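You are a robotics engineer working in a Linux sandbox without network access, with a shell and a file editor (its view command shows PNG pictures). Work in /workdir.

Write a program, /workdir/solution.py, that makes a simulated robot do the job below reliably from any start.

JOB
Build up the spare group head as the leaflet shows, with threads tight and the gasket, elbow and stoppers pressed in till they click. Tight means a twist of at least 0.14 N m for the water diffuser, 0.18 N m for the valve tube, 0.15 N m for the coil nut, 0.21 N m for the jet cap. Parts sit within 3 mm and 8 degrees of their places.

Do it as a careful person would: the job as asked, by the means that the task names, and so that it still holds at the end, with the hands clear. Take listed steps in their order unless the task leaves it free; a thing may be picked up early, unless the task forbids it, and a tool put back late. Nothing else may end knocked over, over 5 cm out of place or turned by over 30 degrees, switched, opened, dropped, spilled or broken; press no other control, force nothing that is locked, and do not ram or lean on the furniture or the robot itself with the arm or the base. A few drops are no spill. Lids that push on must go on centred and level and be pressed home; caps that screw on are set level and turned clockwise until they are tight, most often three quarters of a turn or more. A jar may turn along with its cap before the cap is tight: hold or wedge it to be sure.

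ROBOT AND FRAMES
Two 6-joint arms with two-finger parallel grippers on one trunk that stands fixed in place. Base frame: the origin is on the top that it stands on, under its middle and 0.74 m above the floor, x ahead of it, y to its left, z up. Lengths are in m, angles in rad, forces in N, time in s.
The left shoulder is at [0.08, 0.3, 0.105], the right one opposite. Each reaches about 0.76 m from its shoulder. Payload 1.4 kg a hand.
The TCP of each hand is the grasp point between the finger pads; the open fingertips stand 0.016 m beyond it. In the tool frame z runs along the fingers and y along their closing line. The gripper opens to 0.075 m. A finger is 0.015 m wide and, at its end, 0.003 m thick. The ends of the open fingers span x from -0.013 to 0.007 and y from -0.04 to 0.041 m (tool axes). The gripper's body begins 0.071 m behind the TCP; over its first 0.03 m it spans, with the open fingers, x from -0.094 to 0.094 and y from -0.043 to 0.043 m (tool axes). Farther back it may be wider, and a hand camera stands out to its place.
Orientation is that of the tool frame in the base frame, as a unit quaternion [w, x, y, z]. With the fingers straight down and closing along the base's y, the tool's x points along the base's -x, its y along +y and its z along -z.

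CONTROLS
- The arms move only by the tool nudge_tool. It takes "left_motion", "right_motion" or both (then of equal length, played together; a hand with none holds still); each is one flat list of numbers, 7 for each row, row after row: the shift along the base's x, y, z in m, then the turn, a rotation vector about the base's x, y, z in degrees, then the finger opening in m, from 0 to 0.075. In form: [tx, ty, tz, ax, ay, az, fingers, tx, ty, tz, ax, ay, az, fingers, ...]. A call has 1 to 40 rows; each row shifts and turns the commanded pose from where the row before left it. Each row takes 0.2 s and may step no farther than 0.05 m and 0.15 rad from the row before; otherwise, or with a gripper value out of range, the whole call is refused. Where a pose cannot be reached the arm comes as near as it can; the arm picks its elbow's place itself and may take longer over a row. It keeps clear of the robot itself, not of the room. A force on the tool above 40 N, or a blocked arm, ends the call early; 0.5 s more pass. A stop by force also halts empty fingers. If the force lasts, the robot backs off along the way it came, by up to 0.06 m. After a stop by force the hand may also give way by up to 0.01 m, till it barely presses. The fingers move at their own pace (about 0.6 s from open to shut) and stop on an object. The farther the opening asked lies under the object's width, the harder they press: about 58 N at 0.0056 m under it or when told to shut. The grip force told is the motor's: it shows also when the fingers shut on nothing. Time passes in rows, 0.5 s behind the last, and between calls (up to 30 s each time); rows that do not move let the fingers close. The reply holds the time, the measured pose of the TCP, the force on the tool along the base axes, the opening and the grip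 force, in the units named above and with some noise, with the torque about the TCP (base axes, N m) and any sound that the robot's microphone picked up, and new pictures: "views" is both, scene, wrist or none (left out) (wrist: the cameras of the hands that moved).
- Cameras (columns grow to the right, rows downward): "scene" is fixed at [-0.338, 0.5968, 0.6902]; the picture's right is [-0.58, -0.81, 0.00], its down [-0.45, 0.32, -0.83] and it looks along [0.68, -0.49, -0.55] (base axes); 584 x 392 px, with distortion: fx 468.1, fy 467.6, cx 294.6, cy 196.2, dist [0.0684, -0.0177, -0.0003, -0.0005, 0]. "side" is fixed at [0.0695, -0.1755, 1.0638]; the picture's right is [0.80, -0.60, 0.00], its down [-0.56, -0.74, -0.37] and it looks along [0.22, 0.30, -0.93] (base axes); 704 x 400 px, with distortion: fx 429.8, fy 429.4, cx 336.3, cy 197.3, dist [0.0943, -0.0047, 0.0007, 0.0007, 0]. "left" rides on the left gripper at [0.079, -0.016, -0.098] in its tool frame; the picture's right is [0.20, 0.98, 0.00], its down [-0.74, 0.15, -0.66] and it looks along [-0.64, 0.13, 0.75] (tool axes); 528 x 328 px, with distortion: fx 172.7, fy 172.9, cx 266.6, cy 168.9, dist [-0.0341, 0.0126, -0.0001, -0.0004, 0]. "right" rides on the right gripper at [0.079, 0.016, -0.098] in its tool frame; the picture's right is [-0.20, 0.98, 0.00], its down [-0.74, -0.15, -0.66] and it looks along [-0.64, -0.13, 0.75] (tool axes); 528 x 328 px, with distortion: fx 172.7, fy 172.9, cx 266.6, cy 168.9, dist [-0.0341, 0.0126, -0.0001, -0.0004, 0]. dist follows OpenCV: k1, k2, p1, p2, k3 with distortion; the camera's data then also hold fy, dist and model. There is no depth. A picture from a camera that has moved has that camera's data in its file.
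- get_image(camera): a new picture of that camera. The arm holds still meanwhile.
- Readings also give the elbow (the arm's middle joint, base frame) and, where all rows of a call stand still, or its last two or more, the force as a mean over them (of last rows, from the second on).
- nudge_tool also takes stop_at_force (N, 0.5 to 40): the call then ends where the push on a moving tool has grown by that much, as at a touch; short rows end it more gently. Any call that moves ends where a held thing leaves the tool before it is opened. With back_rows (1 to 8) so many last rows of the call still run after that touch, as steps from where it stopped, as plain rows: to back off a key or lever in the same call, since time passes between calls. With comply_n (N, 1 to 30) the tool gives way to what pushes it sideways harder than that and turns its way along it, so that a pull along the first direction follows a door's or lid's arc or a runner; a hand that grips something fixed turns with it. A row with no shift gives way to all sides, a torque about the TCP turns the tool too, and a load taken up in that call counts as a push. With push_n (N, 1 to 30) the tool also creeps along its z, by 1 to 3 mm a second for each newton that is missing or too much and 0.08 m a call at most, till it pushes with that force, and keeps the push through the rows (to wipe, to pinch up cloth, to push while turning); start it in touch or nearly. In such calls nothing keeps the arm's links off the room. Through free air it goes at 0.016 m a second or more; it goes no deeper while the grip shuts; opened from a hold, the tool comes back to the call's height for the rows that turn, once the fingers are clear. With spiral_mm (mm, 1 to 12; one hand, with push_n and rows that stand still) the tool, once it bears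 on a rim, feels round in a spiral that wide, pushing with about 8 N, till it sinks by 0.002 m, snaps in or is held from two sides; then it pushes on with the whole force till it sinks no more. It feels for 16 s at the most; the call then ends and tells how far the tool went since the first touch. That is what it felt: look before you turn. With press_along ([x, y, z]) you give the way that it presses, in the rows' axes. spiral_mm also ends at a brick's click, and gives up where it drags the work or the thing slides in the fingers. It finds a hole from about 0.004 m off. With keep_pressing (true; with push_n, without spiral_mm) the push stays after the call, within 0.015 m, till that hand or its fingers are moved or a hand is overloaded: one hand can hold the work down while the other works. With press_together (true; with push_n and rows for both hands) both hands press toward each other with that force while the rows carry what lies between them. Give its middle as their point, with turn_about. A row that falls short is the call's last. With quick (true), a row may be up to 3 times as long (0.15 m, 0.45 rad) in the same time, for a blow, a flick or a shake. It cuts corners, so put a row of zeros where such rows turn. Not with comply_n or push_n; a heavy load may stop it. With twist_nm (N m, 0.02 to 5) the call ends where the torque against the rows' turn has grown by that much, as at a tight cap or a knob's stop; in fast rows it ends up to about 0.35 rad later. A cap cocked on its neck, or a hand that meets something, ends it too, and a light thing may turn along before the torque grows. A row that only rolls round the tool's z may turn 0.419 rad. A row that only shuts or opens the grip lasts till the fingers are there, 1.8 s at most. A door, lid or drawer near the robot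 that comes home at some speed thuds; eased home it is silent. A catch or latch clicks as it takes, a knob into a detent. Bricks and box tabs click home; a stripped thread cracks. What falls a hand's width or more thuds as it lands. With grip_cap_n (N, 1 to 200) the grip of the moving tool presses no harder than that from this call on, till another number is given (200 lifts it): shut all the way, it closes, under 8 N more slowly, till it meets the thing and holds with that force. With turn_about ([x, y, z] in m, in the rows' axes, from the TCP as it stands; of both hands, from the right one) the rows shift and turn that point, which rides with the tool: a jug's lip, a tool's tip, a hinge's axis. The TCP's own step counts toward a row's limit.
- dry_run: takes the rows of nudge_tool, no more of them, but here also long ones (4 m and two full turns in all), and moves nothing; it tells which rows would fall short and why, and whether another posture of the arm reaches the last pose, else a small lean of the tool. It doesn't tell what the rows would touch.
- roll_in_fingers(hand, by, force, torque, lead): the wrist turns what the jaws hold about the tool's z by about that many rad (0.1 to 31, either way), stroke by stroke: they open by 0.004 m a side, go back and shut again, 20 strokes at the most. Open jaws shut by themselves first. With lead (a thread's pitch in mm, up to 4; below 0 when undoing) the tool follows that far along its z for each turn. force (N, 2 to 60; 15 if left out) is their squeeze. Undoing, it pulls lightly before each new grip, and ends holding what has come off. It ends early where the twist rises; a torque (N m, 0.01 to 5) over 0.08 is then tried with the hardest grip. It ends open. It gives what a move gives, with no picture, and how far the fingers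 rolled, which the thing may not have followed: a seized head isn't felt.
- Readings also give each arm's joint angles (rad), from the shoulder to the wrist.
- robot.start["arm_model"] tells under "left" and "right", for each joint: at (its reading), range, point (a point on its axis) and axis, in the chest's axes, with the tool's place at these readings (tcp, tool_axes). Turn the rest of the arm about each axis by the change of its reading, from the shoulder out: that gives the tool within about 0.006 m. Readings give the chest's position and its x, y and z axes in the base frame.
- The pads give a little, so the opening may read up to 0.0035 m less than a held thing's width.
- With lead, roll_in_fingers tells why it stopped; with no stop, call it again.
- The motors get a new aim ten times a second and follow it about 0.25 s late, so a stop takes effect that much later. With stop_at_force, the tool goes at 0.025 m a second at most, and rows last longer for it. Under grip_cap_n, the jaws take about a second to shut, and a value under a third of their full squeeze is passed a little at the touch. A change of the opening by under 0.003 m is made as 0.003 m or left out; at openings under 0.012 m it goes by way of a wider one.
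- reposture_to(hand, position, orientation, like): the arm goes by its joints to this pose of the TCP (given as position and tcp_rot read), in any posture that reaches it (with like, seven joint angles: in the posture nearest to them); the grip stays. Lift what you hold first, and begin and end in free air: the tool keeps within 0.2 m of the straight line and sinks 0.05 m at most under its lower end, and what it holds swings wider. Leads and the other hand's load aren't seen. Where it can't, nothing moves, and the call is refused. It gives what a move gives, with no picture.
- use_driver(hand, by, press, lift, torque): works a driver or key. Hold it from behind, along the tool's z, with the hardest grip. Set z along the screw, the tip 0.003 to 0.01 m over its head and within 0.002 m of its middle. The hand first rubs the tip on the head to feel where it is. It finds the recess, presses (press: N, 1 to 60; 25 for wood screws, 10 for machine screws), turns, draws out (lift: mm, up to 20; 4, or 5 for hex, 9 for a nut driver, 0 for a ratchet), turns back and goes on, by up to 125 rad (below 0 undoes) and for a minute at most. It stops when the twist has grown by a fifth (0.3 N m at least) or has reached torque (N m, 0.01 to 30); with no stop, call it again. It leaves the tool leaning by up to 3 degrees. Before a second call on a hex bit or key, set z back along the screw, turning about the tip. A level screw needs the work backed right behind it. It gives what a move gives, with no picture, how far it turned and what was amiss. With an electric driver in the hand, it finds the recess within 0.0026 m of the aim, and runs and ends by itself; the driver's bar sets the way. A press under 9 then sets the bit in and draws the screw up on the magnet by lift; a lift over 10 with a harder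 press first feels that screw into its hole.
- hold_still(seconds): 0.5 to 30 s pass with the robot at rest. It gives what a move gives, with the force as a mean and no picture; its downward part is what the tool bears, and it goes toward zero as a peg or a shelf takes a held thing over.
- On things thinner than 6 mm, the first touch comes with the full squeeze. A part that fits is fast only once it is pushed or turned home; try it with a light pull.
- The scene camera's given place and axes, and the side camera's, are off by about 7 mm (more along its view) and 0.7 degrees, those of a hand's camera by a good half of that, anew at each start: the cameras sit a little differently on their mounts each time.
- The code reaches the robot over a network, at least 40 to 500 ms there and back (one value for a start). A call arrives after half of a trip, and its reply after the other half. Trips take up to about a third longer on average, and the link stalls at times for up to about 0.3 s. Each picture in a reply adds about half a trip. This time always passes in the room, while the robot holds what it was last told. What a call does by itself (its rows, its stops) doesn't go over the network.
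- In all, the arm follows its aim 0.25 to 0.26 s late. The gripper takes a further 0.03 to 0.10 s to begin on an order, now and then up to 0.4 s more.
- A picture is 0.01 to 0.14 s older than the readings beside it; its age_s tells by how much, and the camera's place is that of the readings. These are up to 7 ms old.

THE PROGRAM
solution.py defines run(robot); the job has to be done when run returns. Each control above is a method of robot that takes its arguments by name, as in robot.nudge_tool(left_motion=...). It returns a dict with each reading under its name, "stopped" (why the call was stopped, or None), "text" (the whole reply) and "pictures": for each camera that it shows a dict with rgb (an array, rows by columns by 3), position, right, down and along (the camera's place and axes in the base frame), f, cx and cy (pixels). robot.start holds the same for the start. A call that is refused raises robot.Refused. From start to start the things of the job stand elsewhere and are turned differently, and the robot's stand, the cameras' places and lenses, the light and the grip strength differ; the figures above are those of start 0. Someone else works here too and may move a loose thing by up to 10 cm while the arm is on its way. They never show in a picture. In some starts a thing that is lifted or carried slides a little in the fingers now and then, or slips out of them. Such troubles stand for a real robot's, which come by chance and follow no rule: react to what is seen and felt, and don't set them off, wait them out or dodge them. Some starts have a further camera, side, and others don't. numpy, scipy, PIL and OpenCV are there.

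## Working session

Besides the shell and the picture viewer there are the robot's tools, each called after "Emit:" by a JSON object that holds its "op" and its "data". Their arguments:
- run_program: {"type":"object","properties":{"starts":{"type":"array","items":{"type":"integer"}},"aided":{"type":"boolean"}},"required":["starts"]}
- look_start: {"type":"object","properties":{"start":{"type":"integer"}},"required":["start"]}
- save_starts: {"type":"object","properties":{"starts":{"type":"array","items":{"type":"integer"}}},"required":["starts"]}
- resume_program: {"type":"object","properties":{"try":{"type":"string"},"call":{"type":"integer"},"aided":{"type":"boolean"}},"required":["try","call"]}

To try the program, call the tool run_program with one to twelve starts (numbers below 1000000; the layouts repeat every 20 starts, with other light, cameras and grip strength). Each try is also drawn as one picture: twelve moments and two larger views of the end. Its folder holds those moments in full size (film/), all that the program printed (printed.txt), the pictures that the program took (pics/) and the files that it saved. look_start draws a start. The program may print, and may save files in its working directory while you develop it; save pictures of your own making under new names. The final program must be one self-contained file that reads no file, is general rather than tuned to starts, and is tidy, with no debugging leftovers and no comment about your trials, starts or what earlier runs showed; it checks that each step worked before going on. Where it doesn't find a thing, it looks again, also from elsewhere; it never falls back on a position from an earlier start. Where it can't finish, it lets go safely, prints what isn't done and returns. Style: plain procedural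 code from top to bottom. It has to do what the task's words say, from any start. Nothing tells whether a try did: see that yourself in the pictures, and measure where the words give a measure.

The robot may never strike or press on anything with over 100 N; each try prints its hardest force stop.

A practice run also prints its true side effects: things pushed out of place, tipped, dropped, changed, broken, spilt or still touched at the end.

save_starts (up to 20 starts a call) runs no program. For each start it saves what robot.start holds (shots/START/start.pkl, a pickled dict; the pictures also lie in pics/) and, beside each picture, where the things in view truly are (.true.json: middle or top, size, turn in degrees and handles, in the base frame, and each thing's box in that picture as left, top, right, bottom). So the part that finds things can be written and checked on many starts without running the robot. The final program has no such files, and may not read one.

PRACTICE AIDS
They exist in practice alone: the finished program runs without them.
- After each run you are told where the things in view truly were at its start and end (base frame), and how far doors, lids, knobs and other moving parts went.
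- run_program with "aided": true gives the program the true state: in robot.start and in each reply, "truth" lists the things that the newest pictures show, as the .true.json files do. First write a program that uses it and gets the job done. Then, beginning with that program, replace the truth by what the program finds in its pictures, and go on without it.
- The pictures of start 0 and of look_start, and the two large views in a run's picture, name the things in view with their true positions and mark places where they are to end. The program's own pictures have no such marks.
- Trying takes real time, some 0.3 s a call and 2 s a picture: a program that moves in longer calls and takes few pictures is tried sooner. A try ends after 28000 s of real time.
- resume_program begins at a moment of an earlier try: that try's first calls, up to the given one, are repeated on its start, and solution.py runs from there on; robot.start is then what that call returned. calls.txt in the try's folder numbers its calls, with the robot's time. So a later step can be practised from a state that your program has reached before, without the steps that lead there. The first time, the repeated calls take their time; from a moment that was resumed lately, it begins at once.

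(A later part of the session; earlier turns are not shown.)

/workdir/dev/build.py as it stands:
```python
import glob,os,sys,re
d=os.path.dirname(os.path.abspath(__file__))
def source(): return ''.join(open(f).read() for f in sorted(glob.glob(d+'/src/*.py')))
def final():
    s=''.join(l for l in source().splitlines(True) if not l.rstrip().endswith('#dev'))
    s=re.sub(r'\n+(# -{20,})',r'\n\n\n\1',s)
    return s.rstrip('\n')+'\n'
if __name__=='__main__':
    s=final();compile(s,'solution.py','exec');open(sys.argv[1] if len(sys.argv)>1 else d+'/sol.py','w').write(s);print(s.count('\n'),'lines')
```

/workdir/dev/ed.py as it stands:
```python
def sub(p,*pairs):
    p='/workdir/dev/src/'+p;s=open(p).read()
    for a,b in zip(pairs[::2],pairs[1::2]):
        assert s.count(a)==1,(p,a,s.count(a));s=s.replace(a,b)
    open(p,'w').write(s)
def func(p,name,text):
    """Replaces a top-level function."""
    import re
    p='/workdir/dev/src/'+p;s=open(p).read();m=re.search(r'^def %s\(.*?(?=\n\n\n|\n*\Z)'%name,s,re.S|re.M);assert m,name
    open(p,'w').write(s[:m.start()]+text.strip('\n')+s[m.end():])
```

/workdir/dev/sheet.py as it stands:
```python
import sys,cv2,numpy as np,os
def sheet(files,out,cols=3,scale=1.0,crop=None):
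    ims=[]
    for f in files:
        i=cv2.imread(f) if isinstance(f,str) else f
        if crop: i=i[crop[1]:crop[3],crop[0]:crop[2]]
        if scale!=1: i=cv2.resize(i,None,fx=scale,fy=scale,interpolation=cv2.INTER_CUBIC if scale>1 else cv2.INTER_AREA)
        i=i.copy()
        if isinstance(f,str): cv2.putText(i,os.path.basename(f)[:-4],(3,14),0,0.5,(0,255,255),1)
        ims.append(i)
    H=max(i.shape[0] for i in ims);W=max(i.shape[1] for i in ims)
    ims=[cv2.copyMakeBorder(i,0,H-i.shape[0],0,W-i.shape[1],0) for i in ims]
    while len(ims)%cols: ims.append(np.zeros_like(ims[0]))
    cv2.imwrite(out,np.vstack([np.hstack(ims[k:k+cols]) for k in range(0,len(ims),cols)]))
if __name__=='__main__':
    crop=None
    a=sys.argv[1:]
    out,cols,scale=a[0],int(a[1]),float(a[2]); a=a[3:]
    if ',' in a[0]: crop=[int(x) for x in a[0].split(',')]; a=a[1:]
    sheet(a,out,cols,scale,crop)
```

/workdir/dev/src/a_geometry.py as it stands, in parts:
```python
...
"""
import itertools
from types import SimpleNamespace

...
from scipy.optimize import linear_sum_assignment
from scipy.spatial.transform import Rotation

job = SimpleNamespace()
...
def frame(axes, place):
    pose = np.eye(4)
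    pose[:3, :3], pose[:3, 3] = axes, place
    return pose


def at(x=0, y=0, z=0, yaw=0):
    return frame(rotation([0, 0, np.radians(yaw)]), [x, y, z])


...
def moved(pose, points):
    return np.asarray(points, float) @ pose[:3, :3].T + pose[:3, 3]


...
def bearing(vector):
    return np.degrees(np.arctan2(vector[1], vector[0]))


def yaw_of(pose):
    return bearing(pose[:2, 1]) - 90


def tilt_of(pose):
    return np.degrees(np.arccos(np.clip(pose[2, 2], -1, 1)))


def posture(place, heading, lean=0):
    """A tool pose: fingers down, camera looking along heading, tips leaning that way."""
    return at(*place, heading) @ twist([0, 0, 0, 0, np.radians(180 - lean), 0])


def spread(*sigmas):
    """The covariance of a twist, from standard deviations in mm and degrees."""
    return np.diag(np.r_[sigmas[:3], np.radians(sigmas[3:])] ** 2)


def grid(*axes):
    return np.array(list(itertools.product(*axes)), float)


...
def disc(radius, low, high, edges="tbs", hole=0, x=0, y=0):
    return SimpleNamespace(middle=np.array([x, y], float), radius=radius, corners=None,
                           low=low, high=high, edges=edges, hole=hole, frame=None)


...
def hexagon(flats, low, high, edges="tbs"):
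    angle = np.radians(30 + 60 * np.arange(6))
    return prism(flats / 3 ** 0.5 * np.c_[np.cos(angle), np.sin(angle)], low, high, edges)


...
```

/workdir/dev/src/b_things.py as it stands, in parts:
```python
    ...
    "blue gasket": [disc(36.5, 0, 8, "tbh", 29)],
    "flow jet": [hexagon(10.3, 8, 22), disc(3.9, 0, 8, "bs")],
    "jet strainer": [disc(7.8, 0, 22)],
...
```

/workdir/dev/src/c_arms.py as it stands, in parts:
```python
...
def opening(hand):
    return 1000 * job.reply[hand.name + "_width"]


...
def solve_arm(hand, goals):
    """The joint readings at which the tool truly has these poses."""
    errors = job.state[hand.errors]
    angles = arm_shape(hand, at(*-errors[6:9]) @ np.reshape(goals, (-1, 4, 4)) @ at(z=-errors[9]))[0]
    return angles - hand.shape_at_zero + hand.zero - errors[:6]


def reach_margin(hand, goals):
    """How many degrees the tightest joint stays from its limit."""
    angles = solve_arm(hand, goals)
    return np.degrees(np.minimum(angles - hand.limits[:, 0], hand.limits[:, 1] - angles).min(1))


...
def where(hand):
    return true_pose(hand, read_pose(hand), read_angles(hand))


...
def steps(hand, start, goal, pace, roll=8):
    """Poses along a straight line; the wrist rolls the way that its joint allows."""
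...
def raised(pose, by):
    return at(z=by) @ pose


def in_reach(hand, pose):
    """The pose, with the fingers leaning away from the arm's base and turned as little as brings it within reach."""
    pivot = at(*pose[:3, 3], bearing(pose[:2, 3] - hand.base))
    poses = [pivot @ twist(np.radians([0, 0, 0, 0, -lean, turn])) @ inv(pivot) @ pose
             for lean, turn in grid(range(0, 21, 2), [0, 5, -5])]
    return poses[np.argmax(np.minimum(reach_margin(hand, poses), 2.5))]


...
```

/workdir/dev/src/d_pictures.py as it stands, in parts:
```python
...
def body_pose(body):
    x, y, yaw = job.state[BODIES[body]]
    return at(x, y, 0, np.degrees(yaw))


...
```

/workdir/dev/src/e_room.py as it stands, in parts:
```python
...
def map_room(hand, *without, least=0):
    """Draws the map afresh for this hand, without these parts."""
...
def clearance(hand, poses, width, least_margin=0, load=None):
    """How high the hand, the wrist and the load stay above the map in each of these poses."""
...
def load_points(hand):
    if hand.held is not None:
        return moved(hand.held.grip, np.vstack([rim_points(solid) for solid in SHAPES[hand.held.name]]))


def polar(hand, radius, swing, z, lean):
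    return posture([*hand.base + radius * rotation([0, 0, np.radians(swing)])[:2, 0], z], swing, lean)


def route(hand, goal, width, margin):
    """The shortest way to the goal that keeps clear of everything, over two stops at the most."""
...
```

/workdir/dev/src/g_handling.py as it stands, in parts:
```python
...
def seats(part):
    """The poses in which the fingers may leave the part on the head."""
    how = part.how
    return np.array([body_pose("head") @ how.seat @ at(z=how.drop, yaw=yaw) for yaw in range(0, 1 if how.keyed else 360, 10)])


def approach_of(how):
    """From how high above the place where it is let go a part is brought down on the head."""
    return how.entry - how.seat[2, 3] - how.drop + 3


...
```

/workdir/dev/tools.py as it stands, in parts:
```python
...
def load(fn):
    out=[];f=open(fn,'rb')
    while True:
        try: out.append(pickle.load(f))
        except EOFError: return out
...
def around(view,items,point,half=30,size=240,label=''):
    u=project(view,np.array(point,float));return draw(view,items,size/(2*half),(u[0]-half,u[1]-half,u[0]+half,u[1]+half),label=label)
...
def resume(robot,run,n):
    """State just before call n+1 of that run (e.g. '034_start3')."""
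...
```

```bash
cd /workdir/dev; cat > t49.py <<'E'
from tools import *
V=pickle.load(open('/tmp/jets.pkl','rb'))
def test(shape):
    out=[]
    for run,k,v,P in V:
        v.blockers=[]
        if run=='045_start6': continue
        f=max((fit([v],shape,P@at(*s),spread(1,1,.3,.3,.3,3)) for s in grid([-1,1],[-1,1])),key=lambda f:f.match);out.append((f.match,f.total))
    return np.mean(out,0).round(3)
def J(fl=10.3,lo=8,h=20.8,top=8.3,r=3.9,e1='tbs',e2='bs'): return [hexagon(fl,lo,h,e1),disc(r,0,lo,e2),hexagon(top,h,22,'t')]
for kw in [{},dict(fl=9.8),dict(fl=10),dict(fl=10.7),dict(lo=7),dict(lo=9),dict(lo=10),dict(r=3.5),dict(r=4.3),dict(e1='ts'),dict(e2='b')]: print(kw,test(J(**kw)))
ims=[]
for run,k,v,P in V[::4][:12]+V[1::4][:12]:
    f=fit([v],J(),P,spread(1,1,.3,.3,.3,3));ims.append(around(v,[(J(),f.pose)],moved(P,[0,0,11]),18,240,'%.2f'%f.match))
sheet(ims,'/tmp/z.png',8)
E
python t49.py
```

```text
{} [ 0.33 21.29]
{'fl': 9.8} [ 0.33 21.54]
{'fl': 10} [ 0.34 21.67]
{'fl': 10.7} [ 0.32 20.77]
{'lo': 7} [ 0.32 21.16]
{'lo': 9} [ 0.34 22.05]
{'lo': 10} [ 0.35 21.68]
{'r': 3.5} [ 0.33 20.75]
{'r': 4.3} [ 0.32 20.87]
{'e1': 'ts'} [ 0.36 19.93]
{'e2': 'b'} [ 0.32 19.33]
```

View /tmp/z.png

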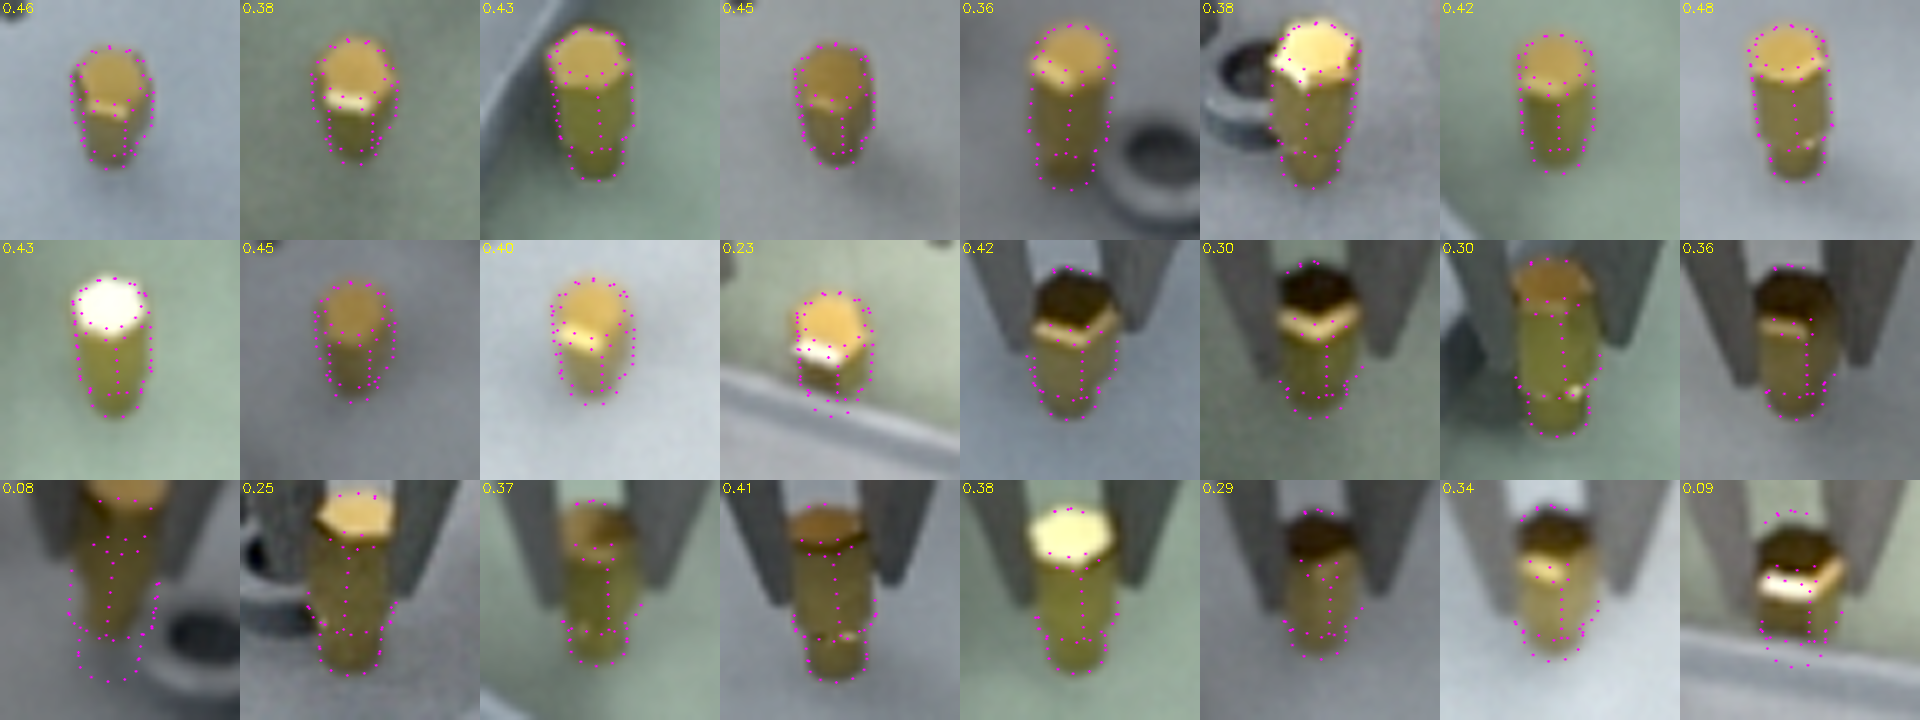

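```bash
cd /workdir/dev; python - <<'E'
from ed import *
sub('b_things.py','''[hexagon(10.3, 8, 22), disc(3.9, 0, 8, "bs")]''','''[hexagon(10.1, 9, 20.8), disc(3.9, 0, 9, "bs"), hexagon(8.3, 20.8, 22, "t")]''')
E
awk '/^STEP flow jet/,/^DONE flow jet/' ../runs/038_start8/notes.txt | grep -v "  low [0-9]" | cut -c1-170 | head -12; cat t29.py | head -30; time python t29.py 6 2>&1 | tail -25 | cut -c1-150
```

```text
STEP flow jet 150 clock 306.6 13:31:21
 plan 150 left cost 7.0 lean 20 direct
   obs right tray m0.65 n177 [-2.3  0.5  3.4 -0.3 -0.1  0.3] chi 12
  pick m0.30 n66 err [0.3 1.2 1.7] yaw 4 tilt 0.0/0
  gripped 157 10.2 34.3 [1.1 0.3 2.8]
  low m0.08 n52 err [ 2.   2.9 -2.3] yaw 8 tilt 0.5/3
  held [0.5 0. ]:0.02 m0.01 n52 err [ 2.6  2.8 -1. ] yaw 8 tilt 0.7/3
  held [-1.5 -0. ]:0.04 m0.02 n52 err [ 0.4  4.6 -3.8] yaw 8 tilt 0.2/3
   obs head m0.43 n639 [-0.4 -0.4 -0.6 -0.  -0.1  0.1] chi 1
  held [ 0. -3.]:-0.00 m-0.06 n52 err [-0.6  3.3 -3.3] yaw 9 tilt 0.6/4
   obs head m0.45 n671 [ 0.3 -0.6 -0.7 -0.3 -0.2  0. ] chi 1
  over 165 <67.2 -0.3 z59-82 y112 t3>
# offline: survey from logs, detection errors and plan feasibility
import sys; sys.path.insert(0,'/workdir/dev')
import tools
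from tools import *
import time
for k in map(int,sys.argv[1:]):
    views,T=survey_log(k);t0=time.process_time()
    for h in job.hands:
        own=[v for v in views if v.hand is h];calibrate_mount(h,own[1:6])
        for v in own: aim_view(v)
        learn_tint(h,own[1:])
    for v in views: aim_view(v)
    find_bodies(views,BODIES,1000);map_ground(views);prepare(views)
    M={};tools.FOUND=lambda p,f:M.__setitem__(id(p),f.merit)
    for names in BY_SIZE: find_parts(views,[p for p in job.parts if p.name in names])
    t1=time.process_time();TP=local_truth(views,T);out=[]
    pickle.dump({k:v for k,v in vars(job).items() if k!='reply'},open(f'/tmp/cal/j{k}.pkl','wb'))
    for p in job.parts:
        if p.pose is None: out.append(p.name+' NONE');continue
        tp=min([q for q in TP if q.name==p.name],key=lambda q:norm(q.pose[:2,3]-p.pose[:2,3]));d=norm(middle_of(p)[:2]-tp.pose[:2,3])
        y=abs(wrap(yaw_of(p.pose)-yaw_of(tp.pose),period_of(p.name) or 1))
        if (d>5 or y>8 or M[id(p)]<.5 or lies(p)) and p.name!='red stopper': out.append('%s m%.2f d%.0f y%.0f t%.0f'%(p.name,M[id(p)],d,y,tilt_of(p.pose)))
    print(k,'t%.0f'%(t1-t0),out,flush=True);out=[]
    for p in list(job.parts):
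        s=p.name.split()[1][:4]+':'
        if p.pose is not None:
            pl=plan_carry(p,seats(p),approach_of(p.how)+8)
            if pl.cost<45: s+='%s%.0f/%.0f'%(pl.hand.name[0],pl.cost,180-tilt_of(pl.hold))
            else:
                try: pl=plan_relay(p);s+='RELAY%s%s'%(pl.hand.name[0],pl.target[:2,3].round())
6 t143 ['flow jet m0.50 d2 y2 t0']
   t8 diff:l0/0(85) cup:l0/0 gask:l0/0 jet:r1/0 stra:r1/5 ring:r4/0 cap:r2/5(115) seal:l0/0 plun:l1/0 tube:l0/0(230) coil:l13/5 wash:r3/10 nut:r2/10(2
real	2m32.974s
user	2m31.980s
sys	0m0.281s
```

Emit:
{"op": "run_program", "data": {"starts": [35,36,37,38,39,43], "aided": true}}

```text
start 35: the program ran to its end; ended at 1382 s after 778 calls; force stops 0; side effects: none; picture: runs/046_start35/film.png
truly, at the start (base frame, m): spare group head middle [0.233, 0.05, 0.028], turned 47.0 degrees; shower cup middle [0.253, 0.387, 0.016], turned -90.0 degrees; valve seal middle [0.243, 0.31, 0.02], turned -90.0 degrees; valve plunger middle [0.301, 0.307, 0.02], turned -90.0 degrees; solenoid coil middle [0.354, 0.275, 0.024], turned -90.0 degrees; coil washer middle [0.246, -0.167, 0.019], turned -90.0 degrees; flow jet middle [0.307, -0.244, 0.017], turned -86.0 degrees; jet strainer middle [0.312, -0.314, 0.017], turned 72.0 degrees; copper ring middle [0.356, -0.23, 0.019], turned -90.0 degrees; water diffuser middle [0.246, 0.253, 0.012], turned -90.0 degrees; blue gasket middle [0.343, 0.383, 0.01], turned -90.0 degrees; valve tube middle [0.301, 0.25, 0.041], turned -90.0 degrees; coil nut middle [0.301, -0.167, 0.011], turned -90.0 degrees; drain elbow middle [0.358, -0.167, 0.017], turned -90.0 degrees; jet cap middle [0.353, -0.303, 0.019], turned -90.0 degrees; red stopper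 middle [0.347, -0.39, 0.01], turned -175.0 degrees
truly, at the end (base frame, m): spare group head middle [0.233, 0.05, 0.028], turned 47.0 degrees; shower cup middle [0.184, -0.002, 0.05], turned -170.0 degrees; valve seal middle [0.239, 0.055, 0.049], turned -145.0 degrees; valve plunger middle [0.239, 0.055, 0.062], turned 172.0 degrees; solenoid coil middle [0.242, 0.052, 0.079], turned 46.0 degrees; coil washer middle [0.239, 0.055, 0.098], turned -52.0 degrees; flow jet middle [0.277, 0.097, 0.051], turned -19.0 degrees; jet strainer middle [0.277, 0.097, 0.059], turned 126.0 degrees; copper ring middle [0.277, 0.097, 0.049], turned 115.0 degrees; water diffuser middle [0.184, -0.003, 0.05], turned -138.0 degrees; blue gasket middle [0.184, -0.003, 0.046], turned 146.0 degrees; valve tube middle [0.239, 0.056, 0.085], turned -90.0 degrees; coil nut middle [0.239, 0.056, 0.103], turned -59.0 degrees; drain elbow middle [0.234, 0.06, 0.121], turned 47.0 degrees; jet cap middle [0.277, 0.097, 0.063], turned -35.0 degrees; red stopper middle [0.284, 0.152, 0.047], turned -121.0 degrees
The group head is built up.

start 36: the program ran to its end; ended at 1626 s after 789 calls; force stops 0; side effects: none; picture: runs/046_start36/film.png
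truly, at the start (base frame, m): spare group head middle [0.243, 0.049, 0.028], turned 141.0 degrees; shower cup middle [0.25, 0.407, 0.016], turned -60.0 degrees; valve seal middle [0.243, 0.31, 0.02], turned -90.0 degrees; valve plunger middle [0.3, 0.284, 0.02], turned -135.0 degrees; solenoid coil middle [0.354, 0.275, 0.024], turned -90.0 degrees; coil washer middle [0.246, -0.167, 0.019], turned -90.0 degrees; flow jet middle [0.362, -0.385, 0.006], turned -3.0 degrees; jet strainer middle [0.266, -0.311, 0.017], turned 78.0 degrees; copper ring middle [0.356, -0.23, 0.019], turned -90.0 degrees; water diffuser middle [0.246, 0.253, 0.012], turned -90.0 degrees; blue gasket middle [0.349, 0.4, 0.01], turned -107.0 degrees; valve tube middle [0.301, 0.25, 0.041], turned -90.0 degrees; coil nut middle [0.301, -0.167, 0.011], turned -90.0 degrees; drain elbow middle [0.358, -0.167, 0.017], turned -90.0 degrees; jet cap middle [0.322, -0.394, 0.013], turned 81.0 degrees; red stopper middle [0.263, -0.39, 0.01], turned 174.0 degrees
truly, at the end (base frame, m): spare group head middle [0.243, 0.049, 0.028], turned 141.0 degrees; shower cup middle [0.299, 0.004, 0.05], turned -164.0 degrees; valve seal middle [0.237, 0.054, 0.049], turned -153.0 degrees; valve plunger middle [0.236, 0.054, 0.062], turned -170.0 degrees; solenoid coil middle [0.239, 0.058, 0.079], turned 138.0 degrees; coil washer middle [0.236, 0.054, 0.098], turned -81.0 degrees; flow jet middle [0.193, 0.09, 0.051], turned -125.0 degrees; water diffuser middle [0.299, 0.004, 0.05], turned -129.0 degrees; blue gasket middle [0.299, 0.004, 0.046], turned -165.0 degrees; valve tube middle [0.237, 0.054, 0.085], turned -116.0 degrees; coil nut middle [0.237, 0.054, 0.103], turned -71.0 degrees; drain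 elbow middle [0.232, 0.049, 0.121], turned 140.0 degrees; jet cap middle [0.193, 0.089, 0.063], turned -146.0 degrees; red stopper middle [0.178, 0.142, 0.047], turned -88.0 degrees; red stopper middle [0.138, 0.093, 0.047], turned -40.0 degrees; red napkin middle [0.264, -0.533, 0.018], its own corners [[0.197, -0.45, 0.005], [0.176, -0.61, 0.005], [0.356, -0.594, 0.005], [0.324, -0.449, 0.005]], 33% lying open
The group head is built up.

start 37: the program ran to its end; ended at 1289 s after 645 calls; force stops 0; side effects: none; picture: runs/046_start37/film.png
truly, at the start (base frame, m): spare group head middle [0.225, -0.005, 0.028], turned 0.0 degrees; shower cup middle [0.253, 0.287, 0.016], turned -90.0 degrees; valve seal middle [0.243, 0.21, 0.02], turned -90.0 degrees; valve plunger middle [0.352, 0.217, 0.02], turned -175.0 degrees; solenoid coil middle [0.354, 0.175, 0.024], turned -90.0 degrees; coil washer middle [0.246, -0.267, 0.019], turned -90.0 degrees; flow jet middle [0.321, -0.41, 0.017], turned -136.0 degrees; jet strainer middle [0.278, -0.359, 0.017], turned -163.0 degrees; copper ring middle [0.356, -0.33, 0.019], turned -90.0 degrees; water diffuser middle [0.246, 0.153, 0.012], turned -90.0 degrees; blue gasket middle [0.343, 0.283, 0.01], turned -90.0 degrees; valve tube middle [0.301, 0.15, 0.041], turned -90.0 degrees; coil nut middle [0.301, -0.267, 0.011], turned -90.0 degrees; drain elbow middle [0.358, -0.267, 0.017], turned -90.0 degrees; jet cap middle [0.352, -0.483, 0.013], turned -77.0 degrees; red stopper middle [0.281, -0.49, 0.01], turned -29.0 degrees
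truly, at the end (base frame, m): spare group head middle [0.225, -0.005, 0.028], turned 1.0 degrees; shower cup middle [0.153, -0.006, 0.05], turned -151.0 degrees; valve seal middle [0.233, -0.005, 0.049], turned -124.0 degrees; valve plunger middle [0.233, -0.005, 0.062], turned -70.0 degrees; solenoid coil middle [0.157, 0.258, 0.018], turned 164.0 degrees; coil washer middle [0.247, -0.267, 0.019], turned -90.0 degrees; flow jet middle [0.289, -0.005, 0.051], turned -40.0 degrees; copper ring middle [0.29, -0.004, 0.049], turned 62.0 degrees; water diffuser middle [0.153, -0.006, 0.05], turned -148.0 degrees; blue gasket middle [0.153, -0.006, 0.046], turned -113.0 degrees; valve tube middle [0.233, -0.005, 0.085], turned -152.0 degrees; coil nut middle [0.302, -0.267, 0.011], turned -90.0 degrees; drain elbow middle [0.359, -0.267, 0.017], turned -90.0 degrees; jet cap middle [0.289, -0.004, 0.063], turned 90.0 degrees; red stopper middle [0.281, -0.49, 0.01], turned -29.0 degrees; red stopper middle [0.268, -0.442, 0.016], turned -170.0 degrees
Stopped because no clear way for the left arm. Not fitted: solenoid coil, coil washer, coil nut, drain elbow, red stopper, red stopper.

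start 38: the program ran to its end; ended at 1323 s after 717 calls; force stops 0; side effects: none; picture: runs/046_start38/film.png
truly, at the start (base frame, m): spare group head middle [0.257, 0.017, 0.028], turned -152.0 degrees; shower cup middle [0.253, 0.387, 0.016], turned -90.0 degrees; valve seal middle [0.243, 0.31, 0.02], turned -90.0 degrees; valve plunger middle [0.301, 0.307, 0.02], turned -90.0 degrees; solenoid coil middle [0.354, 0.275, 0.024], turned -90.0 degrees; coil washer middle [0.246, -0.167, 0.019], turned -90.0 degrees; flow jet middle [0.257, -0.343, 0.017], turned 44.0 degrees; jet strainer middle [0.348, -0.39, 0.011], turned 150.0 degrees; copper ring middle [0.356, -0.23, 0.019], turned -90.0 degrees; water diffuser middle [0.246, 0.253, 0.012], turned -90.0 degrees; blue gasket middle [0.343, 0.383, 0.01], turned -90.0 degrees; valve tube middle [0.301, 0.25, 0.041], turned -90.0 degrees; coil nut middle [0.301, -0.167, 0.011], turned -90.0 degrees; drain elbow middle [0.358, -0.167, 0.017], turned -90.0 degrees; jet cap middle [0.261, -0.393, 0.013], turned 166.0 degrees; red stopper middle [0.244, -0.246, 0.016], turned 105.0 degrees
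truly, at the end (base frame, m): spare group head middle [0.257, 0.017, 0.028], turned -152.0 degrees; shower cup middle [0.321, 0.051, 0.05], turned -172.0 degrees; valve seal middle [0.25, 0.013, 0.049], turned -145.0 degrees; valve plunger middle [0.25, 0.014, 0.062], turned 163.0 degrees; solenoid coil middle [0.249, 0.018, 0.079], turned -155.0 degrees; coil washer middle [0.251, 0.013, 0.098], turned -68.0 degrees; copper ring middle [0.201, -0.013, 0.049], turned -143.0 degrees; water diffuser middle [0.32, 0.051, 0.05], turned -142.0 degrees; blue gasket middle [0.32, 0.051, 0.046], turned 107.0 degrees; valve tube middle [0.25, 0.013, 0.085], turned -99.0 degrees; coil nut middle [0.25, 0.013, 0.103], turned -72.0 degrees; drain elbow middle [0.253, 0.008, 0.121], turned -151.0 degrees; jet cap middle [0.2, -0.013, 0.063], turned -68.0 degrees; red stopper middle [0.176, -0.062, 0.047], turned 172.0 degrees; red stopper middle [0.146, -0.006, 0.047], turned 176.0 degrees; red napkin middle [0.264, -0.533, 0.018], its own corners [[0.197, -0.45, 0.005], [0.176, -0.61, 0.005], [0.356, -0.594, 0.005], [0.324, -0.449, 0.005]], 33% lying open
The group head is built up.

start 39: the program ran to its end; ended at 640 s after 282 calls; force stops 0; side effects: none; picture: runs/046_start39/film.png
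truly, at the start (base frame, m): spare group head middle [0.223, 0.086, 0.028], turned 149.0 degrees; shower cup middle [0.25, 0.425, 0.016], turned -87.0 degrees; valve seal middle [0.244, 0.348, 0.02], turned -87.0 degrees; valve plunger middle [0.261, 0.501, 0.014], turned 60.0 degrees; solenoid coil middle [0.356, 0.319, 0.024], turned -87.0 degrees; coil washer middle [0.246, -0.117, 0.019], turned -90.0 degrees; flow jet middle [0.232, -0.277, 0.012], turned 174.0 degrees; jet strainer middle [0.287, -0.218, 0.017], turned 151.0 degrees; copper ring middle [0.356, -0.18, 0.019], turned -90.0 degrees; water diffuser middle [0.25, 0.291, 0.012], turned -87.0 degrees; blue gasket middle [0.34, 0.426, 0.01], turned -87.0 degrees; valve tube middle [0.305, 0.291, 0.041], turned -87.0 degrees; coil nut middle [0.301, -0.117, 0.011], turned -90.0 degrees; drain elbow middle [0.358, -0.117, 0.017], turned -90.0 degrees; jet cap middle [0.282, -0.345, 0.013], turned 12.0 degrees; red stopper middle [0.327, -0.294, 0.016], turned -173.0 degrees
truly, at the end (base frame, m): spare group head middle [0.223, 0.086, 0.028], turned 149.0 degrees; shower cup middle [0.285, 0.049, 0.05], turned -169.0 degrees; valve seal middle [0.244, 0.348, 0.02], turned -87.0 degrees; valve plunger middle [0.261, 0.501, 0.014], turned 60.0 degrees; solenoid coil middle [0.356, 0.319, 0.024], turned -87.0 degrees; coil washer middle [0.247, -0.119, 0.019], turned -89.0 degrees; flow jet middle [0.18, 0.157, 0.016], turned 161.0 degrees; jet strainer middle [0.169, 0.119, 0.059], turned -60.0 degrees; copper ring middle [0.168, 0.119, 0.049], turned -34.0 degrees; water diffuser middle [0.285, 0.048, 0.05], turned -139.0 degrees; blue gasket middle [0.285, 0.048, 0.046], turned 170.0 degrees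; valve tube middle [0.305, 0.291, 0.041], turned -87.0 degrees; coil nut middle [0.302, -0.119, 0.011], turned -89.0 degrees; drain elbow middle [0.359, -0.118, 0.017], turned -89.0 degrees; jet cap middle [0.282, -0.345, 0.013], turned 12.0 degrees; red stopper middle [0.33, -0.295, 0.016], turned -173.0 degrees
Stopped because neither arm can bring the jet cap to the head. Not fitted: jet cap, valve seal, valve plunger, valve tube, solenoid coil, coil washer, coil nut, drain elbow, red stopper, red stopper.

start 43: the program ran to its end; ended at 2081 s after 942 calls; force stops 0; side effects: none; picture: runs/046_start43/film.png
truly, at the start (base frame, m): spare group head middle [0.241, 0.018, 0.028], turned 163.0 degrees; shower cup middle [0.253, 0.387, 0.016], turned -90.0 degrees; valve seal middle [0.243, 0.31, 0.02], turned -90.0 degrees; valve plunger middle [0.313, 0.454, 0.014], turned 104.0 degrees; solenoid coil middle [0.354, 0.275, 0.024], turned -90.0 degrees; coil washer middle [0.246, -0.167, 0.019], turned -90.0 degrees; flow jet middle [0.343, -0.391, 0.011], turned 156.0 degrees; jet strainer middle [0.313, -0.296, 0.017], turned -94.0 degrees; copper ring middle [0.356, -0.23, 0.019], turned -90.0 degrees; water diffuser middle [0.246, 0.253, 0.012], turned -90.0 degrees; blue gasket middle [0.343, 0.383, 0.01], turned -90.0 degrees; valve tube middle [0.301, 0.25, 0.041], turned -90.0 degrees; coil nut middle [0.301, -0.167, 0.011], turned -90.0 degrees; drain elbow middle [0.358, -0.167, 0.017], turned -90.0 degrees; jet cap middle [0.269, -0.265, 0.019], turned 82.0 degrees; red stopper middle [0.249, -0.335, 0.016], turned 177.0 degrees
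truly, at the end (base frame, m): spare group head middle [0.241, 0.018, 0.028], turned 163.0 degrees; shower cup middle [0.31, -0.004, 0.05], turned -168.0 degrees; valve seal middle [0.233, 0.02, 0.049], turned -150.0 degrees; solenoid coil middle [0.236, 0.026, 0.079], turned 161.0 degrees; coil washer middle [0.233, 0.02, 0.098], turned -76.0 degrees; flow jet middle [0.18, 0.038, 0.051], turned -19.0 degrees; jet strainer middle [0.181, 0.038, 0.059], turned -108.0 degrees; copper ring middle [0.18, 0.037, 0.049], turned -137.0 degrees; water diffuser middle [0.31, -0.004, 0.05], turned -126.0 degrees; blue gasket middle [0.31, -0.004, 0.046], turned -138.0 degrees; valve tube middle [0.233, 0.02, 0.085], turned -91.0 degrees; coil nut middle [0.233, 0.02, 0.103], turned -64.0 degrees; drain elbow middle [0.232, 0.014, 0.121], turned 167.0 degrees; jet cap middle [0.18, 0.037, 0.063], turned 156.0 degrees; red stopper middle [0.127, 0.02, 0.047], turned -89.0 degrees; red stopper middle [0.11, 0.227, 0.009], turned 142.0 degrees
Stopped because neither arm can bring the red stopper to the head. Not fitted: red stopper.
```

```bash
cd /workdir; for k in 35 36 37 38 39 43; do echo "== $k"; grep -E "^(TROUBLE|FAILED|DONE (sol|coil nut|drain))| plan .*\[" runs/046_start$k/notes.txt | cut -c1-170; done
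```

```text
== 35
TROUBLE 32 stopped in row 5 (left hand): the held thing left the tool; the commanded pose is now the measured one <156.7 131.1 z6-18 y-133 t0>
TROUBLE 405 the valve plunger is not where it was <234.3 125.5 z6-34 y-137 t0>
DONE solenoid coil <7.6 -5.2 z61-97 y6 t0>
DONE coil nut <8.5 -0.3 z98-108 y-107 t0>
DONE drain elbow <8.0 6.1 z110-131 y0 t0>
== 36
TROUBLE 94 stopped in row 6 (left hand): the held thing left the tool; the commanded pose is now the measured one <222.2 -280.7 z6-26 y156 t0>
 plan 159 right cost 35.5 lean 90 [ 144.2  -184.35    5.38]
TROUBLE 201 no clear way for the right arm <-69.1 228.4 z-1-13 y6 t90>
TROUBLE 215 no clear way for the right arm <-69.1 228.4 z-1-13 y6 t90>
DONE solenoid coil <8.8 -4.5 z61-97 y7 t0>
DONE coil nut <7.8 -0.1 z98-108 y147 t0>
DONE drain elbow <8.5 6.9 z110-131 y-1 t0>
== 37
TROUBLE 562 no clear way for the left arm <128.1 177.8 z31-68 y-91 t1>
TROUBLE 564 no clear way for the left arm <124.2 179.9 z45-83 y-91 t2>
TROUBLE 586 no clear way for the left arm <-67.0 288.2 z24-61 y-160 t1>
TROUBLE 588 no clear way for the left arm <-64.0 288.2 z37-75 y-160 t3>
TROUBLE 607 no clear way for the left arm <-68.0 288.2 z28-64 y-158 t1>
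TROUBLE 609 no clear way for the left arm <-63.0 288.1 z47-84 y-158 t1>
TROUBLE 630 no clear way for the left arm <-67.0 288.2 z28-65 y-158 t1>
TROUBLE 632 no clear way for the left arm <-62.9 290.1 z48-85 y-158 t1>
== 38
TROUBLE 370 the valve plunger is not where it was <-175.0 -235.4 z6-34 y62 t0>
DONE solenoid coil <7.9 -4.2 z61-97 y8 t0>
DONE coil nut <8.1 0.2 z98-108 y80 t0>
DONE drain elbow <7.8 6.1 z110-131 y1 t0>
== 39
TROUBLE 257 neither arm can bring the jet cap to the head <-272.6 339.1 z0-26 y-137 t0>
TROUBLE 260 neither arm can bring the jet cap to the head <-272.6 339.1 z0-26 y-137 t0>
TROUBLE 263 neither arm can bring the jet cap to the head <-272.6 339.1 z0-26 y-137 t0>
TROUBLE 266 neither arm can bring the jet cap to the head <-272.6 339.1 z0-26 y-137 t0>
TROUBLE 269 neither arm can bring the jet cap to the head <-272.6 339.1 z0-26 y-137 t0>
TROUBLE 272 neither arm can bring the jet cap to the head <-272.6 339.1 z0-26 y-137 t0>
TROUBLE 275 neither arm can bring the jet cap to the head <-272.6 339.1 z0-26 y-137 t0>
TROUBLE 278 neither arm can bring the jet cap to the head <-272.6 339.1 z0-26 y-137 t0>
== 43
DONE solenoid coil <8.1 -5.9 z61-97 y6 t0>
TROUBLE 596 the right arm fell short <8.2 0.4 z107-116 y-76 t0>
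DONE coil nut <8.2 0.4 z98-108 y132 t0>
DONE drain elbow <7.4 6.5 z110-131 y4 t0>
 plan 723 right cost 54.5 lean 146 [ 154.64 -258.03   15.28]
 plan 754 left cost 53.7 lean 140 [154.64 258.03  15.28]
TROUBLE 782 the left arm fell short <109.6 31.4 z37-57 y108 t0>
TROUBLE 797 the left arm fell short <109.6 31.4 z37-57 y108 t0>
TROUBLE 800 the left arm fell short <109.6 31.4 z37-57 y108 t0>
TROUBLE 827 the left arm fell short <109.6 31.4 z37-57 y108 t0>
TROUBLE 830 the left arm fell short <109.6 31.4 z37-57 y108 t0>
 plan 845 left cost 27.7 lean 90 [167.76 206.9    8.2 ]
TROUBLE 932 neither arm can bring the red stopper to the head <109.6 31.4 z37-57 y108 t0>
TROUBLE 935 neither arm can bring the red stopper to the head <109.6 31.4 z37-57 y108 t0>
TROUBLE 938 neither arm can bring the red stopper to the head <109.6 31.4 z37-57 y108 t0>
```

```bash
cd /workdir; awk '/^STEP solenoid coil/,/^END/' runs/046_start37/notes.txt | grep -v "  low [0-9]\|obs" | cut -c1-170 | head -24; cat > dev/t50.py <<'E'
from tools import *
run,n=sys.argv[1],int(sys.argv[2])
resume(None,run,n);log={e[0]:e[3] for e in load('/workdir/runs/'+run+'/log.pkl')};job.reply={**job.reply,**log[n]}
hand=[h for h in job.hands if h.held][0];part=hand.held
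print('head',body_pose('head')[:3,3],yaw_of(body_pose('head')));W=where(hand);print('now',W[:3,3],yaw_of(W),180-tilt_of(W),np.degrees(solve_arm(hand,W)),reach_margin(hand,W))
for seat in seats(part)[:1]:
  for h in(0,8,approach_of(part.how),approach_of(part.how)+8,approach_of(part.how)+14):
    g=raised(seat@inv(part.grip),h);G=in_reach(hand,g);map_room(hand,part)
    print(h,g[:3,3],yaw_of(g),180-tilt_of(g),np.degrees(solve_arm(hand,g)),reach_margin(hand,g),reach_margin(hand,G),[clearance(hand,G[None],35,m,l) for m in(0,1,2) for l in(None,load_points(hand))])
print('start room',[clearance(hand,W[None],35,m,l) for m in(0,1,2) for l in(None,load_points(hand))])
E
cd dev; python t50.py 046_start37 562
```

```text
STEP solenoid coil 555 clock 1117.7 18:33:32
 plan 555 left cost 19.6 lean 20 direct
  pick m0.49 n158 err [ 19.6 -12.3  -0.1] yaw -3 tilt 0.1/0
  gripped 561 35.7 36.7 [-0.8  0.1 -0.6]
  low m0.54 n131 err [ 18.9 -13.1  -0.3] yaw -3 tilt 0.4/0
  held [ 0. -2.]:0.53 m0.51 n131 err [ 19.4 -12.9   0.2] yaw -3 tilt 1.1/1
TROUBLE 562 no clear way for the left arm <128.1 177.8 z31-68 y-91 t1>
TROUBLE 564 no clear way for the left arm <124.2 179.9 z45-83 y-91 t2>
  held [0.5 0. ]:0.46 m0.45 n131 err [19.1 -7.8  5.7] yaw -3 tilt 1.4/3
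  open 576 <-67.0 288.2 z0-36 y-158 t0>
 plan 577 left cost 12.2 lean 20 direct
  pick m0.54 n163 err [18.8 -7.4  1.5] yaw -3 tilt 0.0/0
  gripped 585 35.7 38.4 [-1.3  0.3 -1. ]
  low m0.66 n131 err [19.9 -7.   1.9] yaw -3 tilt 1.0/1
  held [0. 0.]:0.56 m0.56 n131 err [19.3 -7.2  1.9] yaw -3 tilt 0.2/1
TROUBLE 586 no clear way for the left arm <-67.0 288.2 z24-61 y-160 t1>
TROUBLE 588 no clear way for the left arm <-64.0 288.2 z37-75 y-160 t3>
  held [0. 0.]:0.51 m0.51 n131 err [20.2 -7.   2. ] yaw -3 tilt 0.9/2
  open 598 <-70.0 287.3 z0-36 y-158 t0>
 plan 599 left cost 12.4 lean 20 direct
  pick m0.58 n159 err [19.8 -6.6  1.4] yaw -3 tilt 0.0/0
  gripped 606 35.7 36.4 [ 0.5 -0.  -0.4]
  low m0.64 n129 err [20.1 -6.6  1.5] yaw -3 tilt 0.9/0
  held [0. 0.]:0.54 m0.54 n129 err [20.3 -7.3  1.8] yaw -3 tilt 0.5/1
head [230.55 -13.2    0.  ] -2.382797872190949
now [369.72 165.5   66.32] 86.90937198790445 20.269046847227116 [[  4.55  12.35 110.01  61.23  69.5   89.28]] [26.77]
0 [234.71 -13.94  96.13] -176.4863670397008 20.756703951172597 [[  74.03   12.36  103.21   65.08  110.21 -105.55]] [12.45] [12.45] [array([20.44]), array([20.44]), array([17.35]), array([6.]), array([-22.95]), array([-22.95])]
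8 [234.71 -13.94 104.13] -176.4863670397008 20.756703951172597 [[  74.03   12.02  101.77   66.85  110.21 -105.55]] [12.45] [12.45] [array([28.44]), array([28.44]), array([25.35]), array([14.]), array([-14.95]), array([-14.95])]
62.0 [234.71 -13.94 158.13] -176.4863670397008 20.756703951172597 [[  74.03   11.14   90.53   78.97  110.21 -105.55]] [9.03] [9.03] [array([82.44]), array([82.44]), array([79.35]), array([68.]), array([39.05]), array([39.05])]
70.0 [234.71 -13.94 166.13] -176.4863670397008 20.756703951172597 [[  74.03   11.23   88.61   80.81  110.21 -105.55]] [7.19] [7.19] [array([90.44]), array([90.44]), array([87.35]), array([76.]), array([47.05]), array([47.05])]
76.0 [234.71 -13.94 172.13] -176.4863670397008 20.756703951172597 [[  74.03   11.33   87.11   82.2   110.21 -105.55]] [5.8] [5.8] [array([96.44]), array([96.44]), array([93.35]), array([82.]), array([53.05]), array([53.05])]
start room [array([45.24]), array([24.7]), array([42.24]), array([21.7]), array([36.24]), array([15.7])]
```

```bash
cd /workdir/dev; cat >> t50.py <<'E'
for least,margin in((32,2),(0,1)):
    map_room(hand,part,least=least);load=load_points(hand)
    print(route(hand,G,opening(hand),margin))
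    for S in(raised(W,120),raised(W,80),polar(hand,320,-40,180,25),polar(hand,320,-60,180,25),polar(hand,240,-40,190,20),raised(G,25)):
        for a,b in((W,S),(S,G)):
            P=np.array(steps(hand,a,b,8));print('  %.1f %.1f'%(reach_margin(hand,P).min(),clearance(hand,P,35,margin,load).min()),end='')
        print()
P=np.array(steps(hand,polar(hand,320,-60,180,25),G,8));print(np.c_[np.degrees(solve_arm(hand,P)),clearance(hand,P,35,1,load)][::2].round())
E
python t50.py 046_start37 562 | tail -32
```

```text
  6.7 -194.1  -8.9 10.2
  7.6 -194.9  -9.3 6.4
  6.3 -193.7  -8.2 10.5
  -27.4 -256.9  1.4 53.0
None
  -0.3 29.7  -46.1 -162.0
  8.9 29.7  -36.3 -194.2
  6.7 -194.1  -8.9 17.1
  7.6 -194.9  -9.3 24.0
  6.3 -193.7  -8.2 23.9
  -27.4 -256.9  1.4 82.0
[[  57.   -1.   94.   68.   89.   -8.   97.]
 [  57.    2.   91.   71.   86.  -13.   97.]
 [  57.    4.   87.   74.   85.  -19.   63.]
 [  57.    7.   84.   77.   84.  -24.   36.]
 [  58.   10.   81.   80.   83.  -30.   35.]
 [  58.   12.   78.   83.   83.  -35.   33.]
 [  59.   15.   75.   86.   84.  -40.   31.]
 [  60.   17.   72.   89.   84.  -45.   31.]
 [  61.   19.   70.   92.   85.  -50.   30.]
 [  62.   20.   68.   94.   87.  -54.   27.]
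 [  63.   22.   66.   95.   88.  -59.   26.]
 [  64.   22.   66.   97.   90.  -63.   26.]
 [  66.   23.   66.   97.   92.  -68.   25.]
 [  67.   23.   66.   97.   94.  -72.   25.]
 [  68.   22.   68.   97.   97.  -77.   24.]
 [  69.   21.   70.   96.   99.  -81.   24.]
 [  70.   20.   72.   94.  101.  -85.   36.]
 [  72.   18.   75.   92.  104.  -90.   48.]
 [  73.   16.   79.   89.  106.  -95.   60.]
 [  73.   14.   83.   86.  108. -100.   82.]
 [  74.   11.   87.   82.  110. -106.   82.]]
```

```bash
cd /workdir/dev; python - <<'E'
from ed import *
func('e_room.py','route','''def waypoints(hand, ends):
    """Poses to stop at on a way: above its ends, there also drawn in and turned straight, and all round the arm's base."""
    stops = [polar(hand, radius, hand.side * swing, z, lean) for swing in range(-80, 61, 20)
             for radius, z, lean in ((200, 130, 0), (280, 120, 10), (360, 110, 15), (440, 110, 20), (520, 110, 30),
                                     (240, 190, 20), (320, 180, 25), (400, 180, 25), (480, 170, 30))]
    for end, (inward, rise) in itertools.product(ends, [(0, 12), (0, 25), (0, 50), (0, 80), (0, 120),
                                                        (40, 10), (40, 40), (90, 25), (90, 70)]):
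        radial = bearing(end[:2, 3] - hand.base)
        place = end[:3, 3] + moved(at(yaw=radial), [-inward, 0, rise])
        stops += [frame(end[:3, :3], place), posture(place, yaw_of(end)), posture(place, radial, 15)]
    return np.array(stops)


def route(hand, goal, width, margin):
    """The shortest way to the goal that keeps clear of everything, as a list of stops; None if there is none."""
    ends, load = np.array([where(hand), goal]), load_points(hand)
    tightest, room = min(0.5, reach_margin(hand, ends).min() - 2), clearance(hand, ends, width, margin, load)
    stops = waypoints(hand, ends)
    stops = np.vstack([ends, stops[(reach_margin(hand, stops) > tightest + 1.5)
                                   & (clearance(hand, stops, width, margin, load) > 0)]])

    @functools.cache
    def passable(first, second):
        poses, least = np.array(steps(hand, stops[first], stops[second], 8)), 0
        for end in {first, second} & {0, 1}:
            least = np.minimum(least, (room[end] - 3) * (norm(poses[:, :2, 3] - ends[end, :2, 3], axis=1) < 6))
        return reach_margin(hand, poses).min() > tightest and (clearance(hand, poses, width, margin, load) >= least).all()

    places = np.c_[stops[:, :3, 3], 60 * stops[:, :2, 0]]
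    apart = norm(places[:, None] - places, axis=2) + 30
    for _ in range(3000):
        following, way = dijkstra(apart, False, 1, return_predecessors=True)[1], [0]
        while following[way[-1]] >= 0:
            way.append(following[way[-1]])
        blocked = next((leg for leg in zip(way, way[1:]) if not passable(*leg)), None)
        if blocked is None:
            return list(stops[way[1:]]) or None
        apart[blocked] = apart[blocked[::-1]] = 0
    return None
''')
sub('a_geometry.py','import itertools\n','import functools\nimport itertools\n','from scipy.spatial','from scipy.sparse.csgraph import dijkstra\nfrom scipy.spatial')
sub('b_things.py','yaw=6.1','yaw=5.3')
E
cat > t51.py <<'E'
from tools import *
for run,n in [('046_start37',562),('046_start37',586),('046_start36',201),('046_start36',215)]:
    resume(None,run,n);log={e[0]:e[3] for e in load('/workdir/runs/'+run+'/log.pkl')};job.reply={**job.reply,**log[n]}
    hs=[h for h in job.hands if h.held]
    if not hs: print('not held');continue
    hand=hs[0];part=hand.held;G=in_reach(hand,raised(seats(part)[0]@inv(part.grip),approach_of(part.how)+14))
    for least,margin in((32,2),(0,1)):
        map_room(hand,part,least=least);t=time.time();r=route(hand,G,opening(hand),margin);print(run,n,'%.1fs'%(time.time()-t),r and [(*s[:3,3].round(),round(yaw_of(s))) for s in r])
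E
python t51.py | sed 's/np.float64//g'; awk '/^STEP flow jet/,/^DONE flow jet/' ../runs/046_start36/notes.txt | grep -v "  low [0-9]\|obs" | cut -c1-170
```

```text
046_start37 562 0.9s None
046_start37 562 0.9s None
046_start37 586 0.5s None
046_start37 586 0.3s None
not held
not held
STEP flow jet 159 clock 343.1 18:13:56
 plan 159 right cost 35.5 lean 90 [ 144.2  -184.35    5.38]
  pick m0.28 n79 err [-5.  -6.4 -0.4] yaw -96 tilt 90.0/90
  feel m0.30 n97 err [-6.9 -9.5 -3.1] yaw -93 tilt 90.0/90
  feel m0.29 n97 err [-6.  -8.4 -3. ] yaw -92 tilt 90.0/90
  gripped 179 10.0 32.9 [-3.8 -2.9 -4.4]
  low m0.22 n61 err [-5.9 -8.3 -3. ] yaw -89 tilt 90.0/90
  held [ 0. -0.]:0.28 m0.28 n61 err [-5.6 -9.2 -2.1] yaw -89 tilt 90.2/90
  held [-0.5 -0. ]:0.31 m0.26 n61 err [-1.8 -2.6  0.5] yaw -94 tilt 89.5/89
  open 189 <-69.1 228.4 z-1-13 y6 t90>
  candidate [ 140. -183.    5.] 0.46 <-69.1 228.4 z-1-13 y6 t90>
  candidate [ 146. -187.    5.] 0.46 <-69.1 228.4 z-1-13 y6 t90>
  candidate [ 158. -160.    5.] 0.40 <-69.1 228.4 z-1-13 y6 t90>
TROUBLE 201 no clear way for the right arm <-69.1 228.4 z-1-13 y6 t90>
  candidate [ 142. -185.    5.] 0.53 <-69.1 228.4 z-1-13 y6 t90>
  candidate [ 155. -168.    5.] 0.43 <-69.1 228.4 z-1-13 y6 t90>
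  candidate [ 158. -160.    5.] 0.39 <-69.1 228.4 z-1-13 y6 t90>
TROUBLE 215 no clear way for the right arm <-69.1 228.4 z-1-13 y6 t90>
  candidate [ 142. -185.    5.] 0.56 <-69.1 228.4 z-1-13 y6 t90>
  found flow jet [ 148. -176.    5.] tilt 90 merit 0.56
 plan 221 right cost 27.4 lean 55 direct
  pick m0.16 n79 err [-0.8 -3.4  1.1] yaw -90 tilt 89.9/90
  #228 nudge_tool: the right forearm leant on something, up to 4 N
  #229 nudge_tool: the right forearm leant on something, up to 7 N
  #230 nudge_tool: the right forearm leant on something, up to 10 N
  #231 nudge_tool: the right forearm leant on something, up to 13 N
  #232 nudge_tool: the right forearm leant on something, up to 11 N
  feel m0.22 n98 err [-4.8 -1.4  5.9] yaw -89 tilt 89.9/90
  #233 nudge_tool: the right forearm leant on something, up to 10 N
  #234 nudge_tool: the right forearm leant on something, up to 6 N
  #238 nudge_tool: the right forearm leant on something, up to 6 N
  #239 nudge_tool: the right forearm leant on something, up to 9 N
  #240 nudge_tool: the right forearm leant on something, up to 12 N
  #241 nudge_tool: the right forearm leant on something, up to 10 N
  feel m0.21 n97 err [-6.1 -0.9  3.3] yaw -91 tilt 89.9/90
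  #242 nudge_tool: the right forearm leant on something, up to 11 N
  gripped 242 10.0 33.2 [-3.5  3.4  0.2]
  low m0.17 n63 err [-2.9 -1.8  3.3] yaw -94 tilt 89.9/90
  #243 nudge_tool: the right forearm leant on something, up to 9 N
  shut [0. 0.]:0.18 m0.18 n63 err [-3.  -1.1  4.2] yaw -91 tilt 90.8/91
  held [0. 0.]:0.18 m0.18 n63 err [-3.  -1.1  4.2] yaw -91 tilt 90.8/91
  held [-1.5 -0. ]:0.14 m0.14 n63 err [-2.3 -6.9  4.5] yaw -161 tilt 0.1/4
  held [-1.5 -0. ]:0.13 m0.13 n63 err [-2.4 -7.6  4.2] yaw -161 tilt 0.1/4
  over 250 <62.5 -0.9 z51-74 y91 t4>
  held up 253 [ 0.3 -0.2 11.5] lag 6.5 <63.1 -1.7 z48-70 y92 t4>
  held up 256 [-0.1 -0.3  3.7] lag 6.6 <63.9 -1.0 z40-63 y94 t5>
  held up 257 [0.1 1.7 3.9] lag 6.9 <64.5 -1.8 z40-64 y94 t13>
  held up 258 [0.2 1.7 4. ] lag 7.0 <64.5 -1.8 z40-64 y94 t13>
  held up 259 [-0.2  1.8  3.8] lag 6.8 <63.9 -1.0 z40-64 y94 t12>
  open 261 <64.7 -0.4 z40-62 y94 t0>
  hue [0.66]
  insp 15 m0.15 n0 err [-0.3 -7.  15. ] yaw -164 tilt 0.0/0
  inspect [ 0.    0.02  0.02  0.04  0.04  0.04  0.01 -0.02 -0.   -0.06 -0.07 -0.06 -0.01  0.09] <64.7 -0.4 z40-62 y94 t0>
  hue [0.57]
  insp 2 m0.20 n0 err [ 1.4 -4.8  2. ] yaw -164 tilt 0.0/0
  insp 2 m0.20 n0 err [ 1.4 -4.8  2. ] yaw -164 tilt 0.0/0
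  inspect [ 0.1   0.12  0.16  0.19  0.2   0.15  0.1   0.04  0.01 -0.03 -0.05 -0.06 -0.    0.03] <64.7 -0.4 z40-62 y94 t0>
  elsewhere [(array([220., 201.,  11.]), np.float64(0.25)), (array([276., 212.,   6.]), np.float64(0.18))]
DONE flow jet <64.7 -0.4 z40-62 y94 t0>
```

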